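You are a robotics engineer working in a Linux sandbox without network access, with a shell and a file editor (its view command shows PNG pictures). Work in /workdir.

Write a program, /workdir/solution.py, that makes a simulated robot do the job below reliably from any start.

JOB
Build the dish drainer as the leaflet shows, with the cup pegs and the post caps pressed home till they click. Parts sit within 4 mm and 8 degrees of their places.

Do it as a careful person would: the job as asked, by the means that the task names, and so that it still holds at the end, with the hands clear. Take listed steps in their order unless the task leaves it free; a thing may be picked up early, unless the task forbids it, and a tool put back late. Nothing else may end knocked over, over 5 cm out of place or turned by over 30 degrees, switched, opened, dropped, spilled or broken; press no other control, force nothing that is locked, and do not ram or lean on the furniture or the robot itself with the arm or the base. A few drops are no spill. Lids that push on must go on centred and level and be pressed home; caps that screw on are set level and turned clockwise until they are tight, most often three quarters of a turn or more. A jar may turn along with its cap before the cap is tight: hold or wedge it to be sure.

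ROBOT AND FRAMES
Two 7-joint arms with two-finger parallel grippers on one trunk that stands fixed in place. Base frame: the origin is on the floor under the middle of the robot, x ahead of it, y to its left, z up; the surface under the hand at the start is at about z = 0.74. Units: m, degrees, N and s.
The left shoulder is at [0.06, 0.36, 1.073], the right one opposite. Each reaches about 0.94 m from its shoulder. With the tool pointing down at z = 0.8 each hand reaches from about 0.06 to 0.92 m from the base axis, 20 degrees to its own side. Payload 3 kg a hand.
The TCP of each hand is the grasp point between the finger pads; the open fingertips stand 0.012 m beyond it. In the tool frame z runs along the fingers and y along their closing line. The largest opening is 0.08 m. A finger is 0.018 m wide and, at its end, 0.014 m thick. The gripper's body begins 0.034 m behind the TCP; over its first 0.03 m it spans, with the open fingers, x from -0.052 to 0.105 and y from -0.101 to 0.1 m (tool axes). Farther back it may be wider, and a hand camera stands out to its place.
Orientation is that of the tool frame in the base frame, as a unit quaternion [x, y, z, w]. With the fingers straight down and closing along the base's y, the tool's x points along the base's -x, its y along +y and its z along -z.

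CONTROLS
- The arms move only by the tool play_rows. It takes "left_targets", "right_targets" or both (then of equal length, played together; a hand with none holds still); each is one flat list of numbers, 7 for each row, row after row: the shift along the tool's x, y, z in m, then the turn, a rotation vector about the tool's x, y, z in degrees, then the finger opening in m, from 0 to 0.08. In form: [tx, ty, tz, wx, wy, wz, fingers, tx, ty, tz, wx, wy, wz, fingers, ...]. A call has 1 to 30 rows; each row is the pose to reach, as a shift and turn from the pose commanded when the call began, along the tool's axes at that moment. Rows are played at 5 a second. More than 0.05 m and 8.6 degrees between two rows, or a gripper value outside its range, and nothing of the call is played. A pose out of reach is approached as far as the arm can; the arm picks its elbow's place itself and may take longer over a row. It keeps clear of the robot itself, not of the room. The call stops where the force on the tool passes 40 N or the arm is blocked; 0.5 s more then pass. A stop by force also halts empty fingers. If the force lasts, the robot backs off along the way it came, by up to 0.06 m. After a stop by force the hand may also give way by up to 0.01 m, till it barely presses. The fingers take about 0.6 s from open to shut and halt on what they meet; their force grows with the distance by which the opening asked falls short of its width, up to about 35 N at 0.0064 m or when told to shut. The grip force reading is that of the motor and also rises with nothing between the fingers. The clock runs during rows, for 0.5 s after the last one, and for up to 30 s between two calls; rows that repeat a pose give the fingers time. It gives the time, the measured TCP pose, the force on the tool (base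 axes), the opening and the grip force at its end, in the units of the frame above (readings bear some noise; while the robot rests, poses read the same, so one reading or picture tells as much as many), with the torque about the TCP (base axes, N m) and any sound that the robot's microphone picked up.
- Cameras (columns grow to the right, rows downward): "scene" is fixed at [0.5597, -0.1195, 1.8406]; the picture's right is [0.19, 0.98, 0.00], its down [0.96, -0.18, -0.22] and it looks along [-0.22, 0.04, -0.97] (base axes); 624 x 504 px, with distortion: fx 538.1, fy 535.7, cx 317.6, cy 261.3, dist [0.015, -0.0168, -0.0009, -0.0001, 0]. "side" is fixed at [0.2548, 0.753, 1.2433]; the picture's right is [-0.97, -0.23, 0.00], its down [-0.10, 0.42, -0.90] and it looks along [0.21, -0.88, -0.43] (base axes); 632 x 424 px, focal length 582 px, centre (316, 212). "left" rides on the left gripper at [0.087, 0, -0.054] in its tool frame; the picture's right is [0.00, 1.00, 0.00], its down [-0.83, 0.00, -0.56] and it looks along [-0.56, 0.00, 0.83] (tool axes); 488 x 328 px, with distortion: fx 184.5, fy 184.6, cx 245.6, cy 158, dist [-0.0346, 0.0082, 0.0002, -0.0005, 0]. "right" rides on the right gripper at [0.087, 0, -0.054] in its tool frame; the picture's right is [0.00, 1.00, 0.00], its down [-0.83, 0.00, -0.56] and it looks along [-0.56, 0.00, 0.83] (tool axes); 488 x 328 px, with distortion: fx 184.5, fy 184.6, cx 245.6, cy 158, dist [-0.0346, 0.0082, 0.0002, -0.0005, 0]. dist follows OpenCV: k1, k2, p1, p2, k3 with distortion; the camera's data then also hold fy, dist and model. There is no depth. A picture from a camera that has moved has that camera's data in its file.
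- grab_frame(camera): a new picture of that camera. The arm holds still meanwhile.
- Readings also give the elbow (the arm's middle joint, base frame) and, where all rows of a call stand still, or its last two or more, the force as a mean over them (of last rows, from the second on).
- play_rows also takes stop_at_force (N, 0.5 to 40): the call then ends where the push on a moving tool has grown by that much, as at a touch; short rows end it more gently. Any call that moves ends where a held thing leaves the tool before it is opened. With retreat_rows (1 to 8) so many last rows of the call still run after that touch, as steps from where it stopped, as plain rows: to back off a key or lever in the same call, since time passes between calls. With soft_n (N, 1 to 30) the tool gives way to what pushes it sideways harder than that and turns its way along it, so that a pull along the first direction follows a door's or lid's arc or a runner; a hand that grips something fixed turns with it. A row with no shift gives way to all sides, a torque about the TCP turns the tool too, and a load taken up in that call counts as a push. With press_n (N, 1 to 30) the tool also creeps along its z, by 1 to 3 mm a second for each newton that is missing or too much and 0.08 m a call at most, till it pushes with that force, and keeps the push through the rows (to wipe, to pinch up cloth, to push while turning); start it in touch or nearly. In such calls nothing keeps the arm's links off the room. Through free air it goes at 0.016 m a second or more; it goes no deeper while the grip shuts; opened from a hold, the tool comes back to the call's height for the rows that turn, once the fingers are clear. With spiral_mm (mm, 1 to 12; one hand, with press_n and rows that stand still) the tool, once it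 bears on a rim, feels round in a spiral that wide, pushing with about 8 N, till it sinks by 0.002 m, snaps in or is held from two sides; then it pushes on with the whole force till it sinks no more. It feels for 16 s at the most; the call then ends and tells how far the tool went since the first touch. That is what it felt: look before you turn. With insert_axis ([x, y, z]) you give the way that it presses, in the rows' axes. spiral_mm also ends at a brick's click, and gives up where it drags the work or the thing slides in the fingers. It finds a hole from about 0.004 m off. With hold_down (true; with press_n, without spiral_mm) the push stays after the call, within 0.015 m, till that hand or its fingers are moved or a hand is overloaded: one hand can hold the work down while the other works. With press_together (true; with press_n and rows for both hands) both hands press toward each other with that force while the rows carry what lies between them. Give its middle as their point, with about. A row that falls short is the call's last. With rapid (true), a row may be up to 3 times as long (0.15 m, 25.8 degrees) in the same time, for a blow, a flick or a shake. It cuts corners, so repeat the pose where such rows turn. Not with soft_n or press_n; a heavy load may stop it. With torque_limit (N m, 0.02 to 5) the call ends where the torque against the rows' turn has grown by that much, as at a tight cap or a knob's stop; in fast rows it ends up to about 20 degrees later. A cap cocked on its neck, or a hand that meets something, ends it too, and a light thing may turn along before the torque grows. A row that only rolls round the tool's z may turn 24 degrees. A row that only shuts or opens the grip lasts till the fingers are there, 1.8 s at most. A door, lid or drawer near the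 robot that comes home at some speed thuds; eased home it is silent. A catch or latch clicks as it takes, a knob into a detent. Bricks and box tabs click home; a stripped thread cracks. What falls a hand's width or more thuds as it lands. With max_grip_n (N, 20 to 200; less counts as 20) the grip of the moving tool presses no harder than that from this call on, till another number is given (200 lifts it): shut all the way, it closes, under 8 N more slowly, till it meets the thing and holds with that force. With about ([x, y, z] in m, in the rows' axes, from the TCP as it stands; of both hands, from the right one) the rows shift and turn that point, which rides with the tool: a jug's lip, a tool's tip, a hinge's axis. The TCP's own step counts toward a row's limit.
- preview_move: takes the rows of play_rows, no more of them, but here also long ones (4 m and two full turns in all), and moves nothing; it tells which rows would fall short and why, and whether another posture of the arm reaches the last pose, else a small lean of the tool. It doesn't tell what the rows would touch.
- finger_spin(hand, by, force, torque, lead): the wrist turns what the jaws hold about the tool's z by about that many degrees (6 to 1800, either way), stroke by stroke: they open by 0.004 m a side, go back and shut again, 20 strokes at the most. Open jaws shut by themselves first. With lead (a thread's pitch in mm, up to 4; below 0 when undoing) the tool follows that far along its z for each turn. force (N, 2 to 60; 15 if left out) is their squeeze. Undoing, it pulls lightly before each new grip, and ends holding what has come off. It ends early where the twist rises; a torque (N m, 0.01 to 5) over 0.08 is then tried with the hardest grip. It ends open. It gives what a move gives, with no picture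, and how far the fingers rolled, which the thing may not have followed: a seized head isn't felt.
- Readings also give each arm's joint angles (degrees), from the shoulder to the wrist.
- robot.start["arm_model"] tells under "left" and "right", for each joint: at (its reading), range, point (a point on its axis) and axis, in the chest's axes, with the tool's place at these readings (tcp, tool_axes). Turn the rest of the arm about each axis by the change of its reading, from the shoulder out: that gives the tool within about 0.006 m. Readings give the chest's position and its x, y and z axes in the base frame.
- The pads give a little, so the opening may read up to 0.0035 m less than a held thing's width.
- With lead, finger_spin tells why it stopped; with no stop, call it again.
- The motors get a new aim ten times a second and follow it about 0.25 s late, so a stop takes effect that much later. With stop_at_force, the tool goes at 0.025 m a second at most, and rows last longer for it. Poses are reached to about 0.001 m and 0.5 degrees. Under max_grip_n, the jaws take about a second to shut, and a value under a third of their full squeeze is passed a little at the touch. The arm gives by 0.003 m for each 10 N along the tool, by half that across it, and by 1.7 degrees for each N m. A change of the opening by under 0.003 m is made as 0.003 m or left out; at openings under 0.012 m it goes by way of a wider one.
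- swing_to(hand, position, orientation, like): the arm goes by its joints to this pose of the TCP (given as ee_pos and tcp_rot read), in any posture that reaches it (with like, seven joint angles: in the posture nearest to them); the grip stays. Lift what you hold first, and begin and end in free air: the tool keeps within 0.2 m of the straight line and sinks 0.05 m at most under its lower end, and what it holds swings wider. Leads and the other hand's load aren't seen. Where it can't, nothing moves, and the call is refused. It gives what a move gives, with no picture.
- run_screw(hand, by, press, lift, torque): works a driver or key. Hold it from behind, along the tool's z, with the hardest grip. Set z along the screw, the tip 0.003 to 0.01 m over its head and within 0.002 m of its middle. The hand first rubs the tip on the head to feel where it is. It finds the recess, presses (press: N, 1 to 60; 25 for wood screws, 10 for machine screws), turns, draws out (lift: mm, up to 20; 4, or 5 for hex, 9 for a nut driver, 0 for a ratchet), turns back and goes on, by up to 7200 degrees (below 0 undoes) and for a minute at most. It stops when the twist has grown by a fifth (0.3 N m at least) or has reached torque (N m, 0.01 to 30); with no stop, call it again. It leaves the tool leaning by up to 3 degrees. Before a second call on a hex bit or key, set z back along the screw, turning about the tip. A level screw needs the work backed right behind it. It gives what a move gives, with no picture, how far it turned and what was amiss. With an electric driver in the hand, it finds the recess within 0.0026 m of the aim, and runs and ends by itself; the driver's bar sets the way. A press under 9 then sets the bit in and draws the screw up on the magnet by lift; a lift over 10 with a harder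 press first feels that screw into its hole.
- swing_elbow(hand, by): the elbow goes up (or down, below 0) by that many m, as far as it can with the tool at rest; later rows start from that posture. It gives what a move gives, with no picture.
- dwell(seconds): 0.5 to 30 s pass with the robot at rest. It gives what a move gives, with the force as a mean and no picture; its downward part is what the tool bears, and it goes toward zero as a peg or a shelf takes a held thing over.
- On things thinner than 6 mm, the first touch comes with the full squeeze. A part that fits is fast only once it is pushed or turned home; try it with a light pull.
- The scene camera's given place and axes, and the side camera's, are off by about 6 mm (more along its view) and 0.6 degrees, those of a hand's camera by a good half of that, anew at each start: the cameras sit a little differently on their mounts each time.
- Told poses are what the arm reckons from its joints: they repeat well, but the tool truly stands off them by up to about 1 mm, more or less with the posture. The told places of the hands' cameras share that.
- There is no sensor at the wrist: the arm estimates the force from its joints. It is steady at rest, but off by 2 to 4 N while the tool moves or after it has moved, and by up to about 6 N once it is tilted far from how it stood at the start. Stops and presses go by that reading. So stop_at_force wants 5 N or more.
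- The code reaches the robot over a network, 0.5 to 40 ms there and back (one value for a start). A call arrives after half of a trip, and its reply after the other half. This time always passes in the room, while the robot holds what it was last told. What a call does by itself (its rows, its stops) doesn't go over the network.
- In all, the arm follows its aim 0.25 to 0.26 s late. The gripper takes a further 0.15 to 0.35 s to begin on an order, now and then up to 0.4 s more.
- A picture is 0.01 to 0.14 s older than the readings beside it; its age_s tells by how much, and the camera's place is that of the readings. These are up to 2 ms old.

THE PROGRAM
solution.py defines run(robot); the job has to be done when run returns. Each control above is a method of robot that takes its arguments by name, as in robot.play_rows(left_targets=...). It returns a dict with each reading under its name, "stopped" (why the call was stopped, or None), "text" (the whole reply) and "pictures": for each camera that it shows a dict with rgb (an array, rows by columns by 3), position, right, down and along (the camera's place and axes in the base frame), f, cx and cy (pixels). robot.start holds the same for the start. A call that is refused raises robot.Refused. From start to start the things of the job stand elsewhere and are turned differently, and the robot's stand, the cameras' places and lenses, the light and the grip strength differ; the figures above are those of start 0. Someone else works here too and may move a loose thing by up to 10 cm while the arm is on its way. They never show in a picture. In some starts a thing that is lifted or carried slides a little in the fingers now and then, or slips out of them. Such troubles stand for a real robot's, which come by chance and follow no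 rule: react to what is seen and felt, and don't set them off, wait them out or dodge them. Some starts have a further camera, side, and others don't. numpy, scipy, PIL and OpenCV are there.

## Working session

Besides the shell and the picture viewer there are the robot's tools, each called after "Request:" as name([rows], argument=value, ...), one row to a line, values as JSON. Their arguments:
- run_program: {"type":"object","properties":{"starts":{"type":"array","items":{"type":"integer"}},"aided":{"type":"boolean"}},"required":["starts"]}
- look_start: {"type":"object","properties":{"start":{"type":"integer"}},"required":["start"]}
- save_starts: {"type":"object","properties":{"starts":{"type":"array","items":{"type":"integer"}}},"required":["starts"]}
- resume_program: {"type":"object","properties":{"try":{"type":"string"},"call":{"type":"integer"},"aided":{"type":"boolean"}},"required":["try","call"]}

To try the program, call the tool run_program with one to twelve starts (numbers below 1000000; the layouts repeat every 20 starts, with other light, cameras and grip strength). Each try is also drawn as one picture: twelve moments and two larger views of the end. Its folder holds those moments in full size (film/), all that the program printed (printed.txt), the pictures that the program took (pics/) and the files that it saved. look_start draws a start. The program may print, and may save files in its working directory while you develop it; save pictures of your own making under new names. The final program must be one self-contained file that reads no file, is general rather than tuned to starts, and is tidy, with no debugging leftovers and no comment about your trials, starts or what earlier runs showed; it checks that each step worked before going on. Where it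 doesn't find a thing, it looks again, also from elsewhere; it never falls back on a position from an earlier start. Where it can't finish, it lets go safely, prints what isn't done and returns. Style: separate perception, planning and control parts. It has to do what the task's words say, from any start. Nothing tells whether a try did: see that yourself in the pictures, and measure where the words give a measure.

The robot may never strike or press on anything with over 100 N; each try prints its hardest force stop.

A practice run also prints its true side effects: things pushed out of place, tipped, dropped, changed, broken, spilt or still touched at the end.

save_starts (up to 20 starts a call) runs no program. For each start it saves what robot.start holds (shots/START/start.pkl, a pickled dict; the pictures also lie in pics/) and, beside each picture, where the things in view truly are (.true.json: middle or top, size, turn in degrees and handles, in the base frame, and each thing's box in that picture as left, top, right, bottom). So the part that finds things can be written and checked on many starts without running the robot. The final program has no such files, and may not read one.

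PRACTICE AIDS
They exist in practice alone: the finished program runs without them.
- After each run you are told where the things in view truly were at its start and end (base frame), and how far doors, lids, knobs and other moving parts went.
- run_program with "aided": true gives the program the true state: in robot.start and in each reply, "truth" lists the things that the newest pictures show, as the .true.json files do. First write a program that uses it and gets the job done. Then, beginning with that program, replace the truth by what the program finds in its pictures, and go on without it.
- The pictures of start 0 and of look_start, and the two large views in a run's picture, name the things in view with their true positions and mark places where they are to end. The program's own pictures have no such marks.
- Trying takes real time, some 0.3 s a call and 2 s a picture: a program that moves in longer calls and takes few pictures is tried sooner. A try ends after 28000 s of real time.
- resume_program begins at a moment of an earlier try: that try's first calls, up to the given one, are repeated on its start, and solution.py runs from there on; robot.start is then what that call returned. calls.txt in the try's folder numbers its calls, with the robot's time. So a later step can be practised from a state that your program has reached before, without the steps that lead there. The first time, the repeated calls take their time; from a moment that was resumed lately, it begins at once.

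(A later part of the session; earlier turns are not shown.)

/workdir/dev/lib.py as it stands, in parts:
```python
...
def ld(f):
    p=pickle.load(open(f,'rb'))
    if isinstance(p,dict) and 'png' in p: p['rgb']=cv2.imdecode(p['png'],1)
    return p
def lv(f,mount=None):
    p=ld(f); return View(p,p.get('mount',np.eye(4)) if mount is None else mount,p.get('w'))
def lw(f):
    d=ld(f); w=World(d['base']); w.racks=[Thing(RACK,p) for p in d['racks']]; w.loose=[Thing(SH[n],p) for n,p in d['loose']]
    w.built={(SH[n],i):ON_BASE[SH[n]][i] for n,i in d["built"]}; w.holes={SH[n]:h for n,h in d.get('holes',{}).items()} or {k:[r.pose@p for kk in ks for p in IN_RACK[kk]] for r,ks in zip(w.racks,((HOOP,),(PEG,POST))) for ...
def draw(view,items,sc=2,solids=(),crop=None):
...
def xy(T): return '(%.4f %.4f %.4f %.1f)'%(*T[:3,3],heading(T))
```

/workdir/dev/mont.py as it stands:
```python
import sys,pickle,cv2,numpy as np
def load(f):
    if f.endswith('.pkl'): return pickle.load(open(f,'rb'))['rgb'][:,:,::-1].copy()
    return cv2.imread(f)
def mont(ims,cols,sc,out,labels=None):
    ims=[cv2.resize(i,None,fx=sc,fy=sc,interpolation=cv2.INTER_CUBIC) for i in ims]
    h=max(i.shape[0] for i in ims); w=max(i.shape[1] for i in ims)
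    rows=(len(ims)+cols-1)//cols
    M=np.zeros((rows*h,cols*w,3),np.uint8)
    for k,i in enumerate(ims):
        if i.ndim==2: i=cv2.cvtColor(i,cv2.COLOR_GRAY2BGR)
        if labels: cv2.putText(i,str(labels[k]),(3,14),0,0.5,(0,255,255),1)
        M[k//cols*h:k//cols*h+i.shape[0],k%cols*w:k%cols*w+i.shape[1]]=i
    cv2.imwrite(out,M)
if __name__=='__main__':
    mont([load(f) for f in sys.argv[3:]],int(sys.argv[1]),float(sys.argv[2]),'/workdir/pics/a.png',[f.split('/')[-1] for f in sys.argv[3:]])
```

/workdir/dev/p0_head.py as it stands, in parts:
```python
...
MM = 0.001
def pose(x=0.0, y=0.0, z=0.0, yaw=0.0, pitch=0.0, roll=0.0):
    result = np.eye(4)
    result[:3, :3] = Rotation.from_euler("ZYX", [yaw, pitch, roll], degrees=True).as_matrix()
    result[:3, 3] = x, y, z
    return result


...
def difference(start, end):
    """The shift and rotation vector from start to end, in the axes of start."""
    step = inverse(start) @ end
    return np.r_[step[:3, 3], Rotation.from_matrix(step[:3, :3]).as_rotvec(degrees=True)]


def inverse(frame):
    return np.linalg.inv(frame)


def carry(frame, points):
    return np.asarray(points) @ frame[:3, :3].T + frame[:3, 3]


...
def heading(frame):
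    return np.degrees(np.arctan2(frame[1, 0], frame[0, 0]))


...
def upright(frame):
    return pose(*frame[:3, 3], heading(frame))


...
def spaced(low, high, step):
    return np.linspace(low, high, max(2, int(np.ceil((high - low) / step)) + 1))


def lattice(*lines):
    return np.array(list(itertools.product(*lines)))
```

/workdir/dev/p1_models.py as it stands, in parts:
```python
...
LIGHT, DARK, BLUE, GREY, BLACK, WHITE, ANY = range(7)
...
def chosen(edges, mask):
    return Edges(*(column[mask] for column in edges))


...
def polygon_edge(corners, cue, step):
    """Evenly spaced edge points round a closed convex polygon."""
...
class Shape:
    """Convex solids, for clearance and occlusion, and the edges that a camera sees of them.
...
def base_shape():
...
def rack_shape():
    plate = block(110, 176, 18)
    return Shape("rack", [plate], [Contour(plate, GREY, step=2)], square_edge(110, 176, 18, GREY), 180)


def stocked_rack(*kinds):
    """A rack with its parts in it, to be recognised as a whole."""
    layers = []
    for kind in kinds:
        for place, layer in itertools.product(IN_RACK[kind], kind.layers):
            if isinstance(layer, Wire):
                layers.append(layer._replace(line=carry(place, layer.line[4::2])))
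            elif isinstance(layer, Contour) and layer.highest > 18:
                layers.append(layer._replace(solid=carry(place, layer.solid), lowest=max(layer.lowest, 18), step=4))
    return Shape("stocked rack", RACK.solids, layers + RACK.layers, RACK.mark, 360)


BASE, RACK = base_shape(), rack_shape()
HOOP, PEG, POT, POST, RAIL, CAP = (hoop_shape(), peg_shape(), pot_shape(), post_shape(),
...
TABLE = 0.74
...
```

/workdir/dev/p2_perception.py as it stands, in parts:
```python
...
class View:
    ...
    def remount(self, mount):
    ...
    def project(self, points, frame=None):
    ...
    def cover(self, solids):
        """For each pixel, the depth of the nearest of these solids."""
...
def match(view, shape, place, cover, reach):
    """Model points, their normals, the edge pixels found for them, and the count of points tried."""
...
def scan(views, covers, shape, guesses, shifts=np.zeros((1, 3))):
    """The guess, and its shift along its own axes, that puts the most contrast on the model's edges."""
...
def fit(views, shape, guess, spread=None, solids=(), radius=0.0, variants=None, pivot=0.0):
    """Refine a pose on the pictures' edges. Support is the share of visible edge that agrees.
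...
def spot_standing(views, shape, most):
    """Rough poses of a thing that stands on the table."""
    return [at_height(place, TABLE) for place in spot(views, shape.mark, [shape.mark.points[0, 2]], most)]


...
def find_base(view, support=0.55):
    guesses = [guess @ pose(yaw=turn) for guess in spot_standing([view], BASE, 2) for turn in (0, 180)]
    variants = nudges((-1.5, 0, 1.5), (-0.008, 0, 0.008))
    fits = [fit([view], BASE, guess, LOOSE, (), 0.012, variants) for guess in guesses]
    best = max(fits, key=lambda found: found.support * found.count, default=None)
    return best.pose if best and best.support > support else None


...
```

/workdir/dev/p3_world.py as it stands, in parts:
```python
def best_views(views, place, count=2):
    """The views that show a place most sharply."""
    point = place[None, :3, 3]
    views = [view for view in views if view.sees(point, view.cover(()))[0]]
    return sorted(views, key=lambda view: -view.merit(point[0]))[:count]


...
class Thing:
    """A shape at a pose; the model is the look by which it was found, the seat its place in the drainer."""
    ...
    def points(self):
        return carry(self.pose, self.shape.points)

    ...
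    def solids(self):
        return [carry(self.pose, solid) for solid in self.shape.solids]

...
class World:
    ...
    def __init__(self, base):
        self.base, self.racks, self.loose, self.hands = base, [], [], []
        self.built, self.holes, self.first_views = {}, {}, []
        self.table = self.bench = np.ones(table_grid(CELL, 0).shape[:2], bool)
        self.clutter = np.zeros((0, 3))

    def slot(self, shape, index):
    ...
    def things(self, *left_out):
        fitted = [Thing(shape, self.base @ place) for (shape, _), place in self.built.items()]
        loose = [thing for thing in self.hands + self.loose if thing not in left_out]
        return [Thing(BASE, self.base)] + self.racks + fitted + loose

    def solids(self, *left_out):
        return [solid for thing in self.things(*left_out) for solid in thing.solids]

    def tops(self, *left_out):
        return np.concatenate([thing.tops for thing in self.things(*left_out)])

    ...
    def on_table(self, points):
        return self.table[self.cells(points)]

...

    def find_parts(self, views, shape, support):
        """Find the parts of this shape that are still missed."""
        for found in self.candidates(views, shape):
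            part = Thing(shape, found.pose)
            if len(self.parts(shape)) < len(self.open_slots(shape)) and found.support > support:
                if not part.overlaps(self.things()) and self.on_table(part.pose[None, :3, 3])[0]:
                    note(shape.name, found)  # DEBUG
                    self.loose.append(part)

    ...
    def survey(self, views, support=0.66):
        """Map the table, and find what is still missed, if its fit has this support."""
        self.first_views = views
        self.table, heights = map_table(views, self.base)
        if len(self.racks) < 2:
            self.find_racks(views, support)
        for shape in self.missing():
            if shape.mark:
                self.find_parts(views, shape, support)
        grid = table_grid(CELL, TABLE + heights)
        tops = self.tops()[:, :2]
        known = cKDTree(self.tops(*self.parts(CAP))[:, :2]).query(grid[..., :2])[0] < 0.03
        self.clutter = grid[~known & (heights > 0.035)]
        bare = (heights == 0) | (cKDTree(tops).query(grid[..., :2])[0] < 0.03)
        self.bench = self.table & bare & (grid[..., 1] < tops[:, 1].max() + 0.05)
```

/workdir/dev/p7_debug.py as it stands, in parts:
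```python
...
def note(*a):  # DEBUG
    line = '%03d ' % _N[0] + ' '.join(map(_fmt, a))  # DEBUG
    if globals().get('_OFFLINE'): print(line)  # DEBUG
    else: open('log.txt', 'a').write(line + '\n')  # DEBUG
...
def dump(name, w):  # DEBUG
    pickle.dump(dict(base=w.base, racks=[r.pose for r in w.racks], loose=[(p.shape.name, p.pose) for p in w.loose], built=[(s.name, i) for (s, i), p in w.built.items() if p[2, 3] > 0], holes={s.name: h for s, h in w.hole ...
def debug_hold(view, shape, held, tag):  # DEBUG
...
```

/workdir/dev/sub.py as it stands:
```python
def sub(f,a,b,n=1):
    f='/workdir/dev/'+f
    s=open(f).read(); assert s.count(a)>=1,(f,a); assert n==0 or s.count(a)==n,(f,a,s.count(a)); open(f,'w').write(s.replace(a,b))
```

View /workdir/pics/a.png

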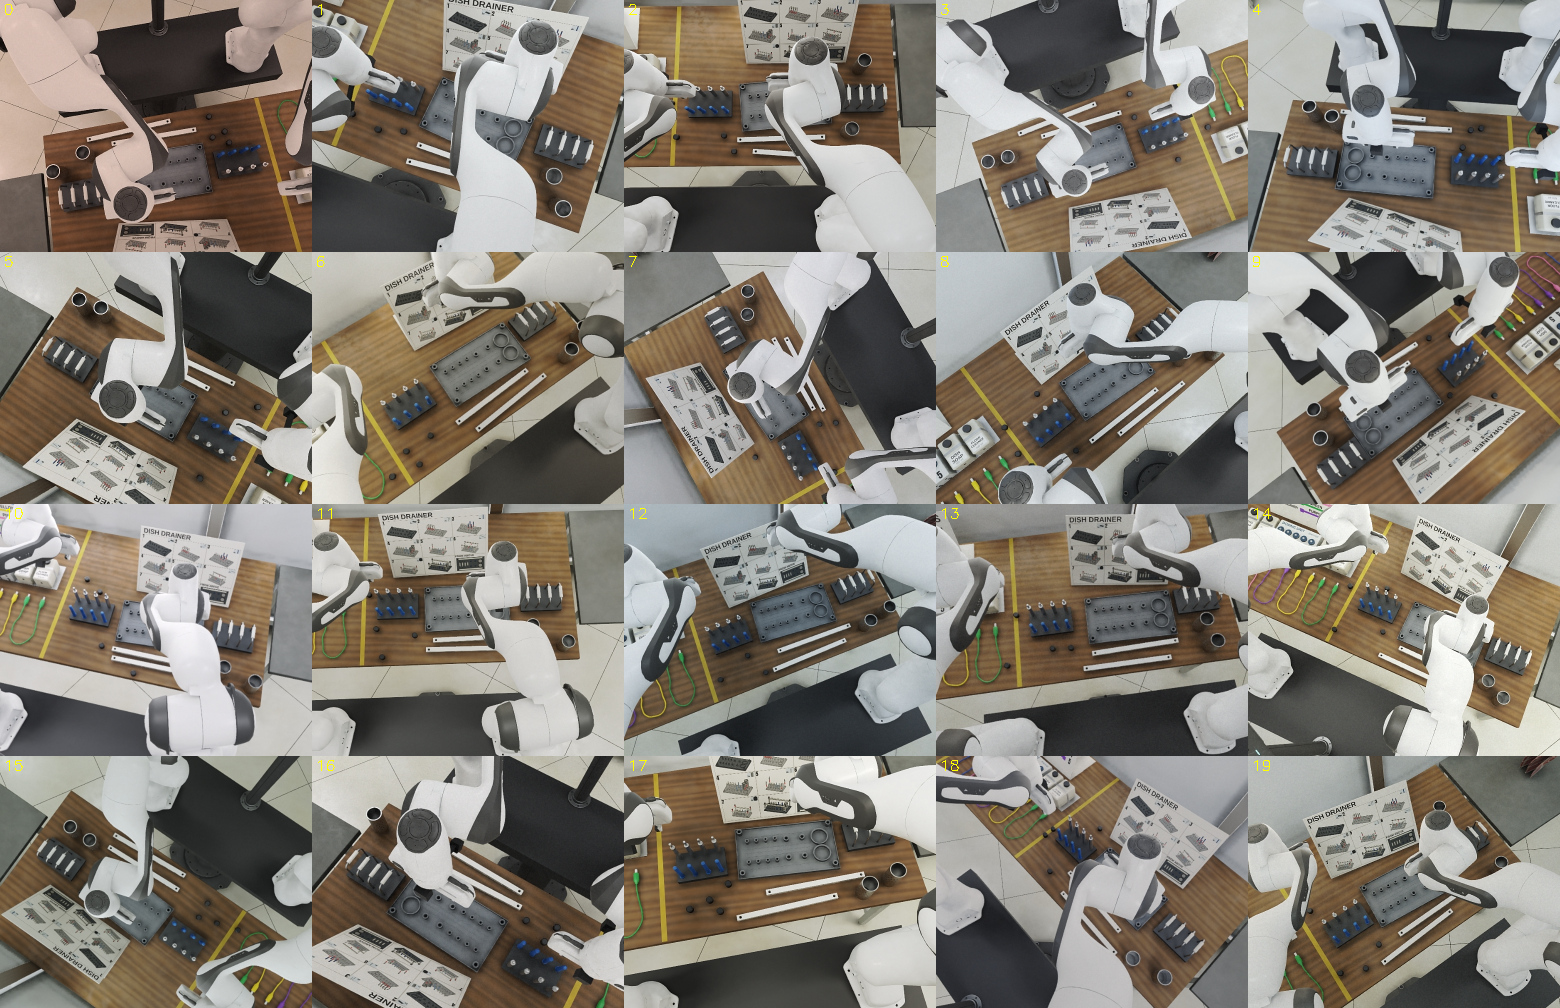

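```bash
cd /workdir/dev; cat > t30.py <<'E'
from lib import *
from scipy.optimize import minimize
def load(d):
    vs=[lv(f'/workdir/runs/{d}/v{i:03d}.pkl',ld(f'/workdir/runs/{d}/v{8 if i<9 else 15:03d}.pkl')['mount']) for i in range(2,16)]
    w=lw(f'/workdir/runs/{d}/world.pkl'); sc=lv(f'/workdir/runs/{d}/v001.pkl'); seen=find_base(sc)
    if seen is not None: sc.remount(inverse(sc.told) @ w.base @ inverse(upright(seen)) @ sc.told); vs.append(sc)
    return w,vs
def card(W,H,t):
    c=carry(pose(pitch=-t),[[0,-W/2,0],[0,W/2,0],[H,W/2,0],[H,-W/2,0]])
    return Shape('leaflet',[c],[polygon_edge(c,WHITE,.006)],None,360)
if __name__=='__main__':
  ims=[]
  for d in ('024_start14','024_start7','023_start15','024_start12'):
    w,vs=load(d); c=w.clutter; c=c[(c[:,1]<w.base[1,3]+.33)&(c[:,0]>w.base[0,3]+.1)]
    sc=vs[-1]; cov=[v.cover(()) for v in vs]
    best=None
    for t in (35,45,55):
      for W,H in ((.42,.297),(.38,.27),(.34,.26)):
        sh=card(W,H,t)
        g=scan([sc],cov[-1:],sh,[pose(c[:,0].mean()-.1,c[:,1].mean(),TABLE,y) for y in range(-20,21,2)],lattice(spaced(-.06,.06,.004),spaced(-.06,.06,.004),[0]))
        f=fit([sc],sh,g)
        if best is None or f.support>best[0]: best=(f.support,W,H,t,f.pose)
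    print(d,best[:4],xy(best[4]))
    ims.append(draw(sc,[(card(*best[1:4]),best[4])],1))
  cv2.imwrite('/workdir/pics/a.png',np.vstack([np.hstack(ims[:2]),np.hstack(ims[2:])]))
E
python3 t30.py
```

```text
024_start14 (np.float64(0.8525345622119815), 0.38, 0.27, 35) (0.6789 -0.1935 0.7400 -6.7)
024_start7 (np.float64(0.58), 0.34, 0.26, 55) (0.6590 -0.0983 0.7400 5.0)
023_start15 (np.float64(0.5944700460829493), 0.38, 0.27, 55) (0.6350 -0.2639 0.7400 0.3)
024_start12 (np.float64(0.78), 0.34, 0.26, 55) (0.6517 -0.0548 0.7400 3.1)
```

View /workdir/pics/a.png

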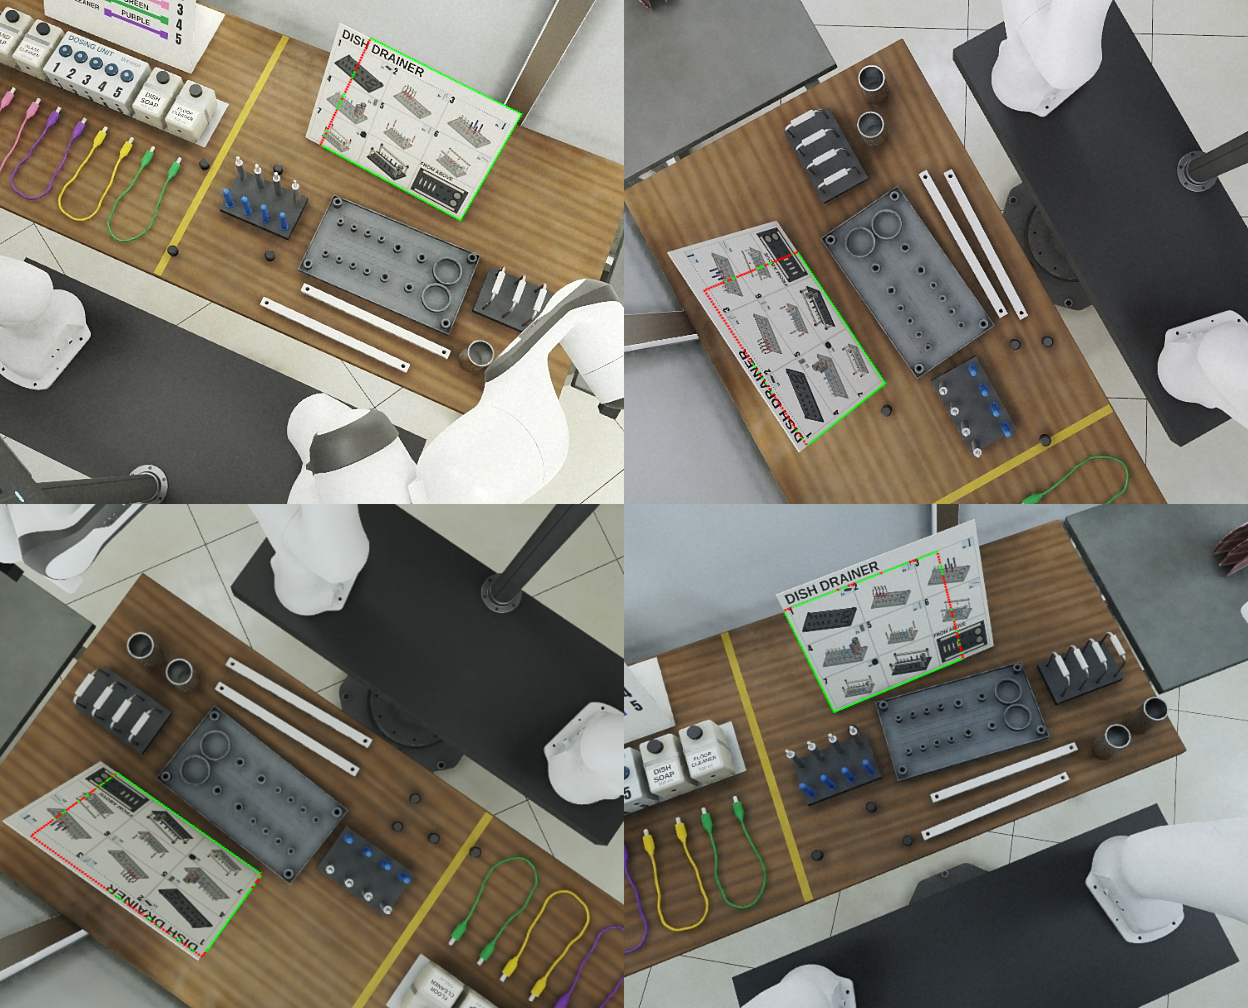

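```bash
cd /workdir/dev; cat > t31.py <<'E'
from t30 import *
from scipy.optimize import least_squares
C={'024_start14':[(463,219),(306,137),(337,22),(521,115)],'024_start7':[(155,221),(261,383),(179,451),(43,250)],'024_start12':[(369,142),(210,208),(152,92),(351,15)]}
for d,px in C.items():
    w,vs=load(d); sc=vs[-1]
    f=lambda p:(sc.project(carry(pose(p[0],p[1],TABLE,p[2]),card(*p[3:]).points))-px).ravel()
    r=least_squares(f,[.66,-.1,0,.42,.3,45]); print(d,r.x,np.abs(r.fun).max())
    p=r.x
    for it in range(4):
        sh=card(*p[3:]); pl=pose(p[0],p[1],TABLE,p[2]); ms=[(v,)+match(v,sh,pl,v.cover(w.solids()),2.5) for v in vs]
        uv=[carry(pose(pitch=p[5]),m[1])/[p[4],p[3],1] for m in ms]
        def g(q): return np.concatenate([((m[0].project(carry(pose(q[0],q[1],TABLE,q[2])@pose(pitch=-q[5]),u*[q[4],q[3],1]))-m[3])*m[2]).sum(1) for m,u in zip(ms,uv) if len(u)])
        r=least_squares(g,p,loss='cauchy',f_scale=.5); p=r.x
    print('   ',p,np.median(np.abs(r.fun)),len(r.fun))
E
python3 t31.py
```

```text
024_start14 [ 0.6836 -0.1757 -6.3424  0.4225  0.31   64.8532] 1.0542749624274848
    [ 0.6813 -0.173  -6.5101  0.4227  0.3078 62.3375] 0.49138569806057314 1435
024_start7 [ 0.6602 -0.1373  5.1419  0.417   0.3225 63.9873] 1.0585733537708677
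    [ 0.6641 -0.1391  4.9613  0.4232  0.3064 60.737 ] 0.5821480305685974 1470
024_start12 [ 0.6524 -0.0968  3.2601  0.4211  0.3048 61.5433] 0.4084815434785014
    [ 0.654  -0.0954  3.1153  0.4248  0.3076 61.9319] 0.5458106334504644 1462
```

```bash
cd /workdir; awk '$1>=133 && $1<=200' runs/024_start12/log.txt | grep "stray\|FOUND\|INSTALL\|check\|seated\|INJ" | cut -c1-140; grep -h "check" runs/02[234]*/log.txt | sed 's/.*|//' | awk -F'[, ]' '{print $1}' | sort -n | awk '{a[NR]=$1} END{print a[1],a[2],a[3],a[5],a[10],a[20],a[int(NR/2)],NR}'
```

```text
133 INJECT (0.5930 0.0245 1.0345 -162.4)
133 TROUBLE a corner post has gone astray
138    stray corner post [0.63 -0.05 0.75] 91 0.63 690 True True
138    stray corner post [0.63 -0.05 0.75] 91 0.63 690 False True
138    stray corner post [0.63 -0.05 0.75] 90 0.63 690 False True
138    stray corner post [0.6 0 0.81] 1 0.51 500 True False
143    stray corner post [0.63 -0.06 0.74] 92 0.69 693 True True
143    stray corner post [0.63 -0.06 0.75] 93 0.68 694 False True
143    stray corner post [0.63 -0.06 0.75] 93 0.68 694 False True
143    stray corner post [0.63 -0.05 0.77] 116 0.57 670 True True
143    stray corner post [0.6 0 0.82] 1 0.56 508 True True
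143 FOUND corner post [0.63 -0.06 0.74] 92 true [1.45 -0.9 -3.21] 90
143 TROUBLE a corner post has gone astray
168    stray corner post [0.57 -0.27 0.88] 91 0.52 327 True False
173    stray corner post [0.6 0 0.81] 1 0.62 500 True True
173    stray corner post [0.42 -0.27 0.78] 105 0.54 197 True False
178    stray corner post [0.6 0 0.81] 1 0.57 508 True True
178 FOUND corner post [0.6 0 0.81] 1 true [-29.1 55.6 64.7] 90
178 INSTALL corner post 2 left 1.2 (0.5369 0.2198 0.7440 0.2) lean 0 [0.1 t0 o30] [1.2 t0 o30]
182 INJECT (0.6034 -0.0003 0.9333 175.7)
182 TROUBLE a corner post has gone astray
187    stray corner post [0.57 0.06 0.76] 100 0.66 687 True True
187    stray corner post [0.57 0.06 0.76] 100 0.63 651 False True
192    stray corner post [0.57 0.06 0.75] 101 0.72 691 True True
192    stray corner post [0.57 0.06 0.75] 100 0.68 691 False True
192    stray corner post [0.6 -0 0.81] 0 0.57 146 False True
192    stray corner post [0.57 0.07 0.76] 109 0.53 680 False False
192 FOUND corner post [0.57 0.06 0.75] 101 true [1.87 0.42 -1.87] 98
194 TROUBLE a corner post has gone astray
0.19 0.60 0.61 0.63 0.66 0.70 0.87 253
```

```bash
cd /workdir/dev; mkdir -p old6; cp p[0-9]_*.py old6/; cat > e4.py <<'E'
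from sub import sub
# leaflet model
sub('p1_models.py','''def stocked_rack(*kinds):''','''def leaflet_shape():
    """The card that is propped up behind the base, with its origin in the middle of its lower edge."""
    lean = pose(pitch=-62)
    face = carry(lean, lattice(spaced(0, 0.307, 0.008), spaced(-0.212, 0.212, 0.008), [0]))
    outline = polygon_edge(carry(lean, lattice((0, 0.307), (-0.212, 0.212), [0])[[0, 1, 3, 2]]), WHITE, 0.006)
    foot = chosen(outline, outline.points[:, 2] < MM)
    return Shape("leaflet", [face], [outline], foot._replace(inward=0 * foot.inward + (1, 0, 0)), 360)


def stocked_rack(*kinds):''')
sub('p1_models.py','BASE, RACK = base_shape(), rack_shape()','BASE, RACK, LEAFLET = base_shape(), rack_shape(), leaflet_shape()')
sub('p3_world.py','''        self.clutter = np.zeros((0, 3))
''','''        self.clutter = self.leaflet = np.zeros((0, 3))
''')
sub('p3_world.py','''        return np.concatenate([thing.tops for thing in self.things(*left_out)])''','''        return np.concatenate([self.leaflet] + [thing.tops for thing in self.things(*left_out)])''')
sub('p3_world.py','''    def find_parts(self, views, shape, support):''','''    def find_leaflet(self, views):
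        """Find the leaflet; if it does not show clearly, it counts as clutter."""
        guesses = [guess for guess in spot_standing(views, LEAFLET, 30) if difference(self.base, guess)[0] > 0.1]
        fits = [fit(best_views(views, guess, 5), LEAFLET, guess, radius=0.02) for guess in guesses[:6]]
        best = max(fits, key=lambda found: found.support, default=None)
        note('leaflet', best, [round(float(f.support), 2) for f in fits])  # DEBUG
        if best and best.support > 0.6:
            self.leaflet = Thing(LEAFLET, best.pose).tops

    def find_parts(self, views, shape, support):''')
sub('p3_world.py','''        if len(self.racks) < 2:
''','''        self.find_leaflet(views)
        if len(self.racks) < 2:
''')
sub('p7_debug.py','clutter=w.clutter)','clutter=w.clutter, leaflet=w.leaflet)')
sub('lib.py',"w.clutter=d['clutter']; return w","w.clutter=d['clutter']; w.leaflet=d.get('leaflet',w.leaflet); return w")
E
python3 e4.py; cat > t32.py <<'E'
from t30 import *
seen=set()
for f in sorted(glob.glob('/workdir/runs/0[12]*/world.pkl'),reverse=True):
    d=f.split('/')[-2]; s=d.split('start')[1]
    if s in seen: continue
    try: w,vs=load(d)
    except Exception as e: continue
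    seen.add(s); t=time.time(); print(d,round(heading(w.base)),end=' '); w.find_leaflet(vs)
print(time.time()-t)
E
python3 t32.py
```

```text
024_start7 6 000 leaflet (0.6646 -0.1379 0.7400 5.0)|0.55,585 [0.55 0.47 0.34 0.42 0.28 0.22]
024_start4 -1 000 leaflet (0.9461 -0.5848 0.7400 0.1)|0.60,443 [0.43 0.5 0.6 0.49 0.39 0.49]
024_start2 5 000 leaflet (0.6799 -0.2057 0.7400 0.2)|0.65,465 [0.65 0.62 0.31 0.41 0.56 0.33]
024_start14 0 000 leaflet (0.6810 -0.1735 0.7400 -6.5)|0.76,556 [0.76 0.45 0.45 0.43 0.38 0.43]
024_start12 -5 000 leaflet (0.6546 -0.0963 0.7400 3.1)|0.75,548 [0.75 0.72 0.47 0.44 0.29 0.33]
024_start0 -1 000 leaflet (0.9453 0.3764 0.7400 -0.2)|0.60,444 [0.59 0.55 0.52 0.34 0.6 0.27]
023_start9 -2 000 leaflet (0.6786 -0.1619 0.7400 0.1)|0.71,586 [0.71 0.54 0.38 0.17 0.37 0.2]
023_start8 -5 000 leaflet (0.7649 -0.0281 0.7400 1.5)|0.73,526 [0.73 0.56 0.37 0.46 0.5]
023_start19 -5 000 leaflet (0.6829 -0.2011 0.7400 -9.9)|0.60,528 [0.6 0.48 0.47 0.58 0.52 0.56]
023_start18 1 000 leaflet (0.7780 -0.0378 0.7400 7.3)|0.79,532 [0.79 0.67 0.79 0.43 0.47 0.39]
023_start17 -3 000 leaflet (0.6532 -0.1566 0.7400 -2.8)|0.79,419 [0.79 0.65 0.63 0.53 0.54 0.53]
023_start15 -3 000 leaflet (0.9443 0.2044 0.7400 0.3)|0.70,292 [0.62 0.7 0.35 0.47 0.46 0.62]
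023_start13 -1 000 leaflet (0.6379 -0.1104 0.7400 -7.2)|0.79,526 [0.79 0.5 0.48 0.52 0.4 0.42]
022_start6 -1 000 leaflet (0.6808 -0.1489 0.7400 -3.0)|0.80,485 [0.8 0.62 0.49 0.38 0.4 0.31]
022_start3 -2 000 leaflet (0.7380 -0.0208 0.7400 -9.0)|0.56,501 [0.56 0.4 0.38 0.21 0.17 0.18]
022_start10 4 000 leaflet (0.7087 -0.2211 0.7400 0.9)|0.71,549 [0.71 0.19 0.23 0.36 0.42 0.49]
015_start16 -1 000 leaflet (0.6659 -0.2078 0.7400 6.9)|0.60,442 [0.57 0.6 0.6 0.49 0.35 0.3]
013_start1 -5 000 leaflet (0.6767 -0.2778 0.7400 9.1)|0.62,514 [0.62 0.43 0.47 0.28 0.31 0.54]
012_start5 1 000 leaflet (0.6879 -0.1202 0.7400 4.4)|0.76,520 [0.76 0.43 0.68 0.18 0.6 0.6]
012_start11 1 000 leaflet (0.7013 -0.0881 0.7400 2.6)|0.81,545 [0.81 0.4 0.44 0.48 0.53 0.32]
1.9109773635864258
```

```bash
cd /workdir/dev; cat > e4.py <<'E'
from sub import sub
sub('p3_world.py','''        guesses = [guess for guess in spot_standing(views, LEAFLET, 30) if difference(self.base, guess)[0] > 0.1]
        fits = [fit(best_views(views, guess, 5), LEAFLET, guess, radius=0.02) for guess in guesses[:6]]
''','''        guesses = [guess for guess in spot_standing(views, LEAFLET, 30)
                   if difference(self.base, guess)[0] > 0.1 and self.on_table(carry(guess, [(0.1, 0, 0)]))[0]]
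        fits = [fit(best_views(views, guess, 5), LEAFLET, guess, radius=0.02) for guess in guesses[:3]]
''')
sub('p3_world.py','''        if best and best.support > 0.6:
            self.leaflet''','''        if best and best.support > 0.5:
            self.leaflet''')
E
python3 e4.py; cat >> t32.py <<'E'
E
sed -i 's/w.find_leaflet(vs)/w.find_leaflet(vs); im=np.clip(vs[-1].rgb,0,255).astype(np.uint8)[:,:,::-1].copy(); [cv2.circle(im,tuple(p),1,(0,0,255),-1) for p in vs[-1].project(w.leaflet[::3]).round().astype(int).tolist()]; ims.append(cv2.resize(im,(312,252),interpolation=cv2.INTER_AREA))/; s/^seen=set()/seen=set(); ims=[]/' t32.py; echo "cv2.imwrite('/workdir/pics/a.png',np.vstack([np.hstack(ims[i:i+5]) for i in range(0,20,5)]))" >> t32.py; python3 t32.py
```

```text
024_start7 6 000 leaflet (0.6646 -0.1379 0.7400 5.0)|0.55,585 [0.55 0.28 0.32]
024_start4 -1 000 leaflet (0.6829 -0.1028 0.7400 -12.1)|0.43,490 [0.43 0.22 0.39]
024_start2 5 000 leaflet (0.6799 -0.2057 0.7400 0.2)|0.65,465 [0.65 0.16 0.17]
024_start14 0 000 leaflet (0.6810 -0.1735 0.7400 -6.5)|0.76,556 [0.76 0.45 0.45]
024_start12 -5 000 leaflet (0.6546 -0.0963 0.7400 3.1)|0.75,548 [0.75 0.33 0.2]
024_start0 -1 000 leaflet (0.6856 -0.1004 0.7400 -8.2)|0.52,410 [0.52 0.34 0.27]
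023_start9 -2 000 leaflet (0.6786 -0.1619 0.7400 0.1)|0.71,586 [0.71 0.17 0.2]
023_start8 -5 000 leaflet (0.7649 -0.0281 0.7400 1.5)|0.73,526 [0.73 0.56 0.37]
023_start19 -5 000 leaflet (0.6829 -0.2011 0.7400 -9.9)|0.60,528 [0.6 0.32 0.12]
023_start18 1 000 leaflet (0.7780 -0.0378 0.7400 7.3)|0.79,532 [0.79 0.67 0.79]
023_start17 -3 000 leaflet (0.6532 -0.1566 0.7400 -2.8)|0.79,419 [0.79 0.63 0.29]
023_start15 -3 000 leaflet (0.6386 -0.2858 0.7400 0.2)|0.62,580 [0.62 0.62 0.29]
023_start13 -1 000 leaflet (0.6379 -0.1104 0.7400 -7.2)|0.79,526 [0.79 0.5 0.48]
022_start6 -1 000 leaflet (0.6808 -0.1489 0.7400 -3.0)|0.80,485 [0.8 0.62 0.31]
022_start3 -2 000 leaflet (0.7380 -0.0208 0.7400 -9.0)|0.56,501 [0.56 0.21 0.17]
022_start10 4 000 leaflet (0.7087 -0.2211 0.7400 0.9)|0.71,549 [0.71 0.19 0.23]
015_start16 -1 000 leaflet (0.6659 -0.2078 0.7400 6.9)|0.60,442 [0.57 0.6 0.6]
013_start1 -5 000 leaflet (0.6767 -0.2778 0.7400 9.1)|0.62,514 [0.62 0.43 0.31]
012_start5 1 000 leaflet (0.6879 -0.1202 0.7400 4.4)|0.76,520 [0.76 0.18 0.23]
012_start11 1 000 leaflet (0.7013 -0.0881 0.7400 2.6)|0.81,545 [0.81 0.4 0.53]
1.1565139293670654
```

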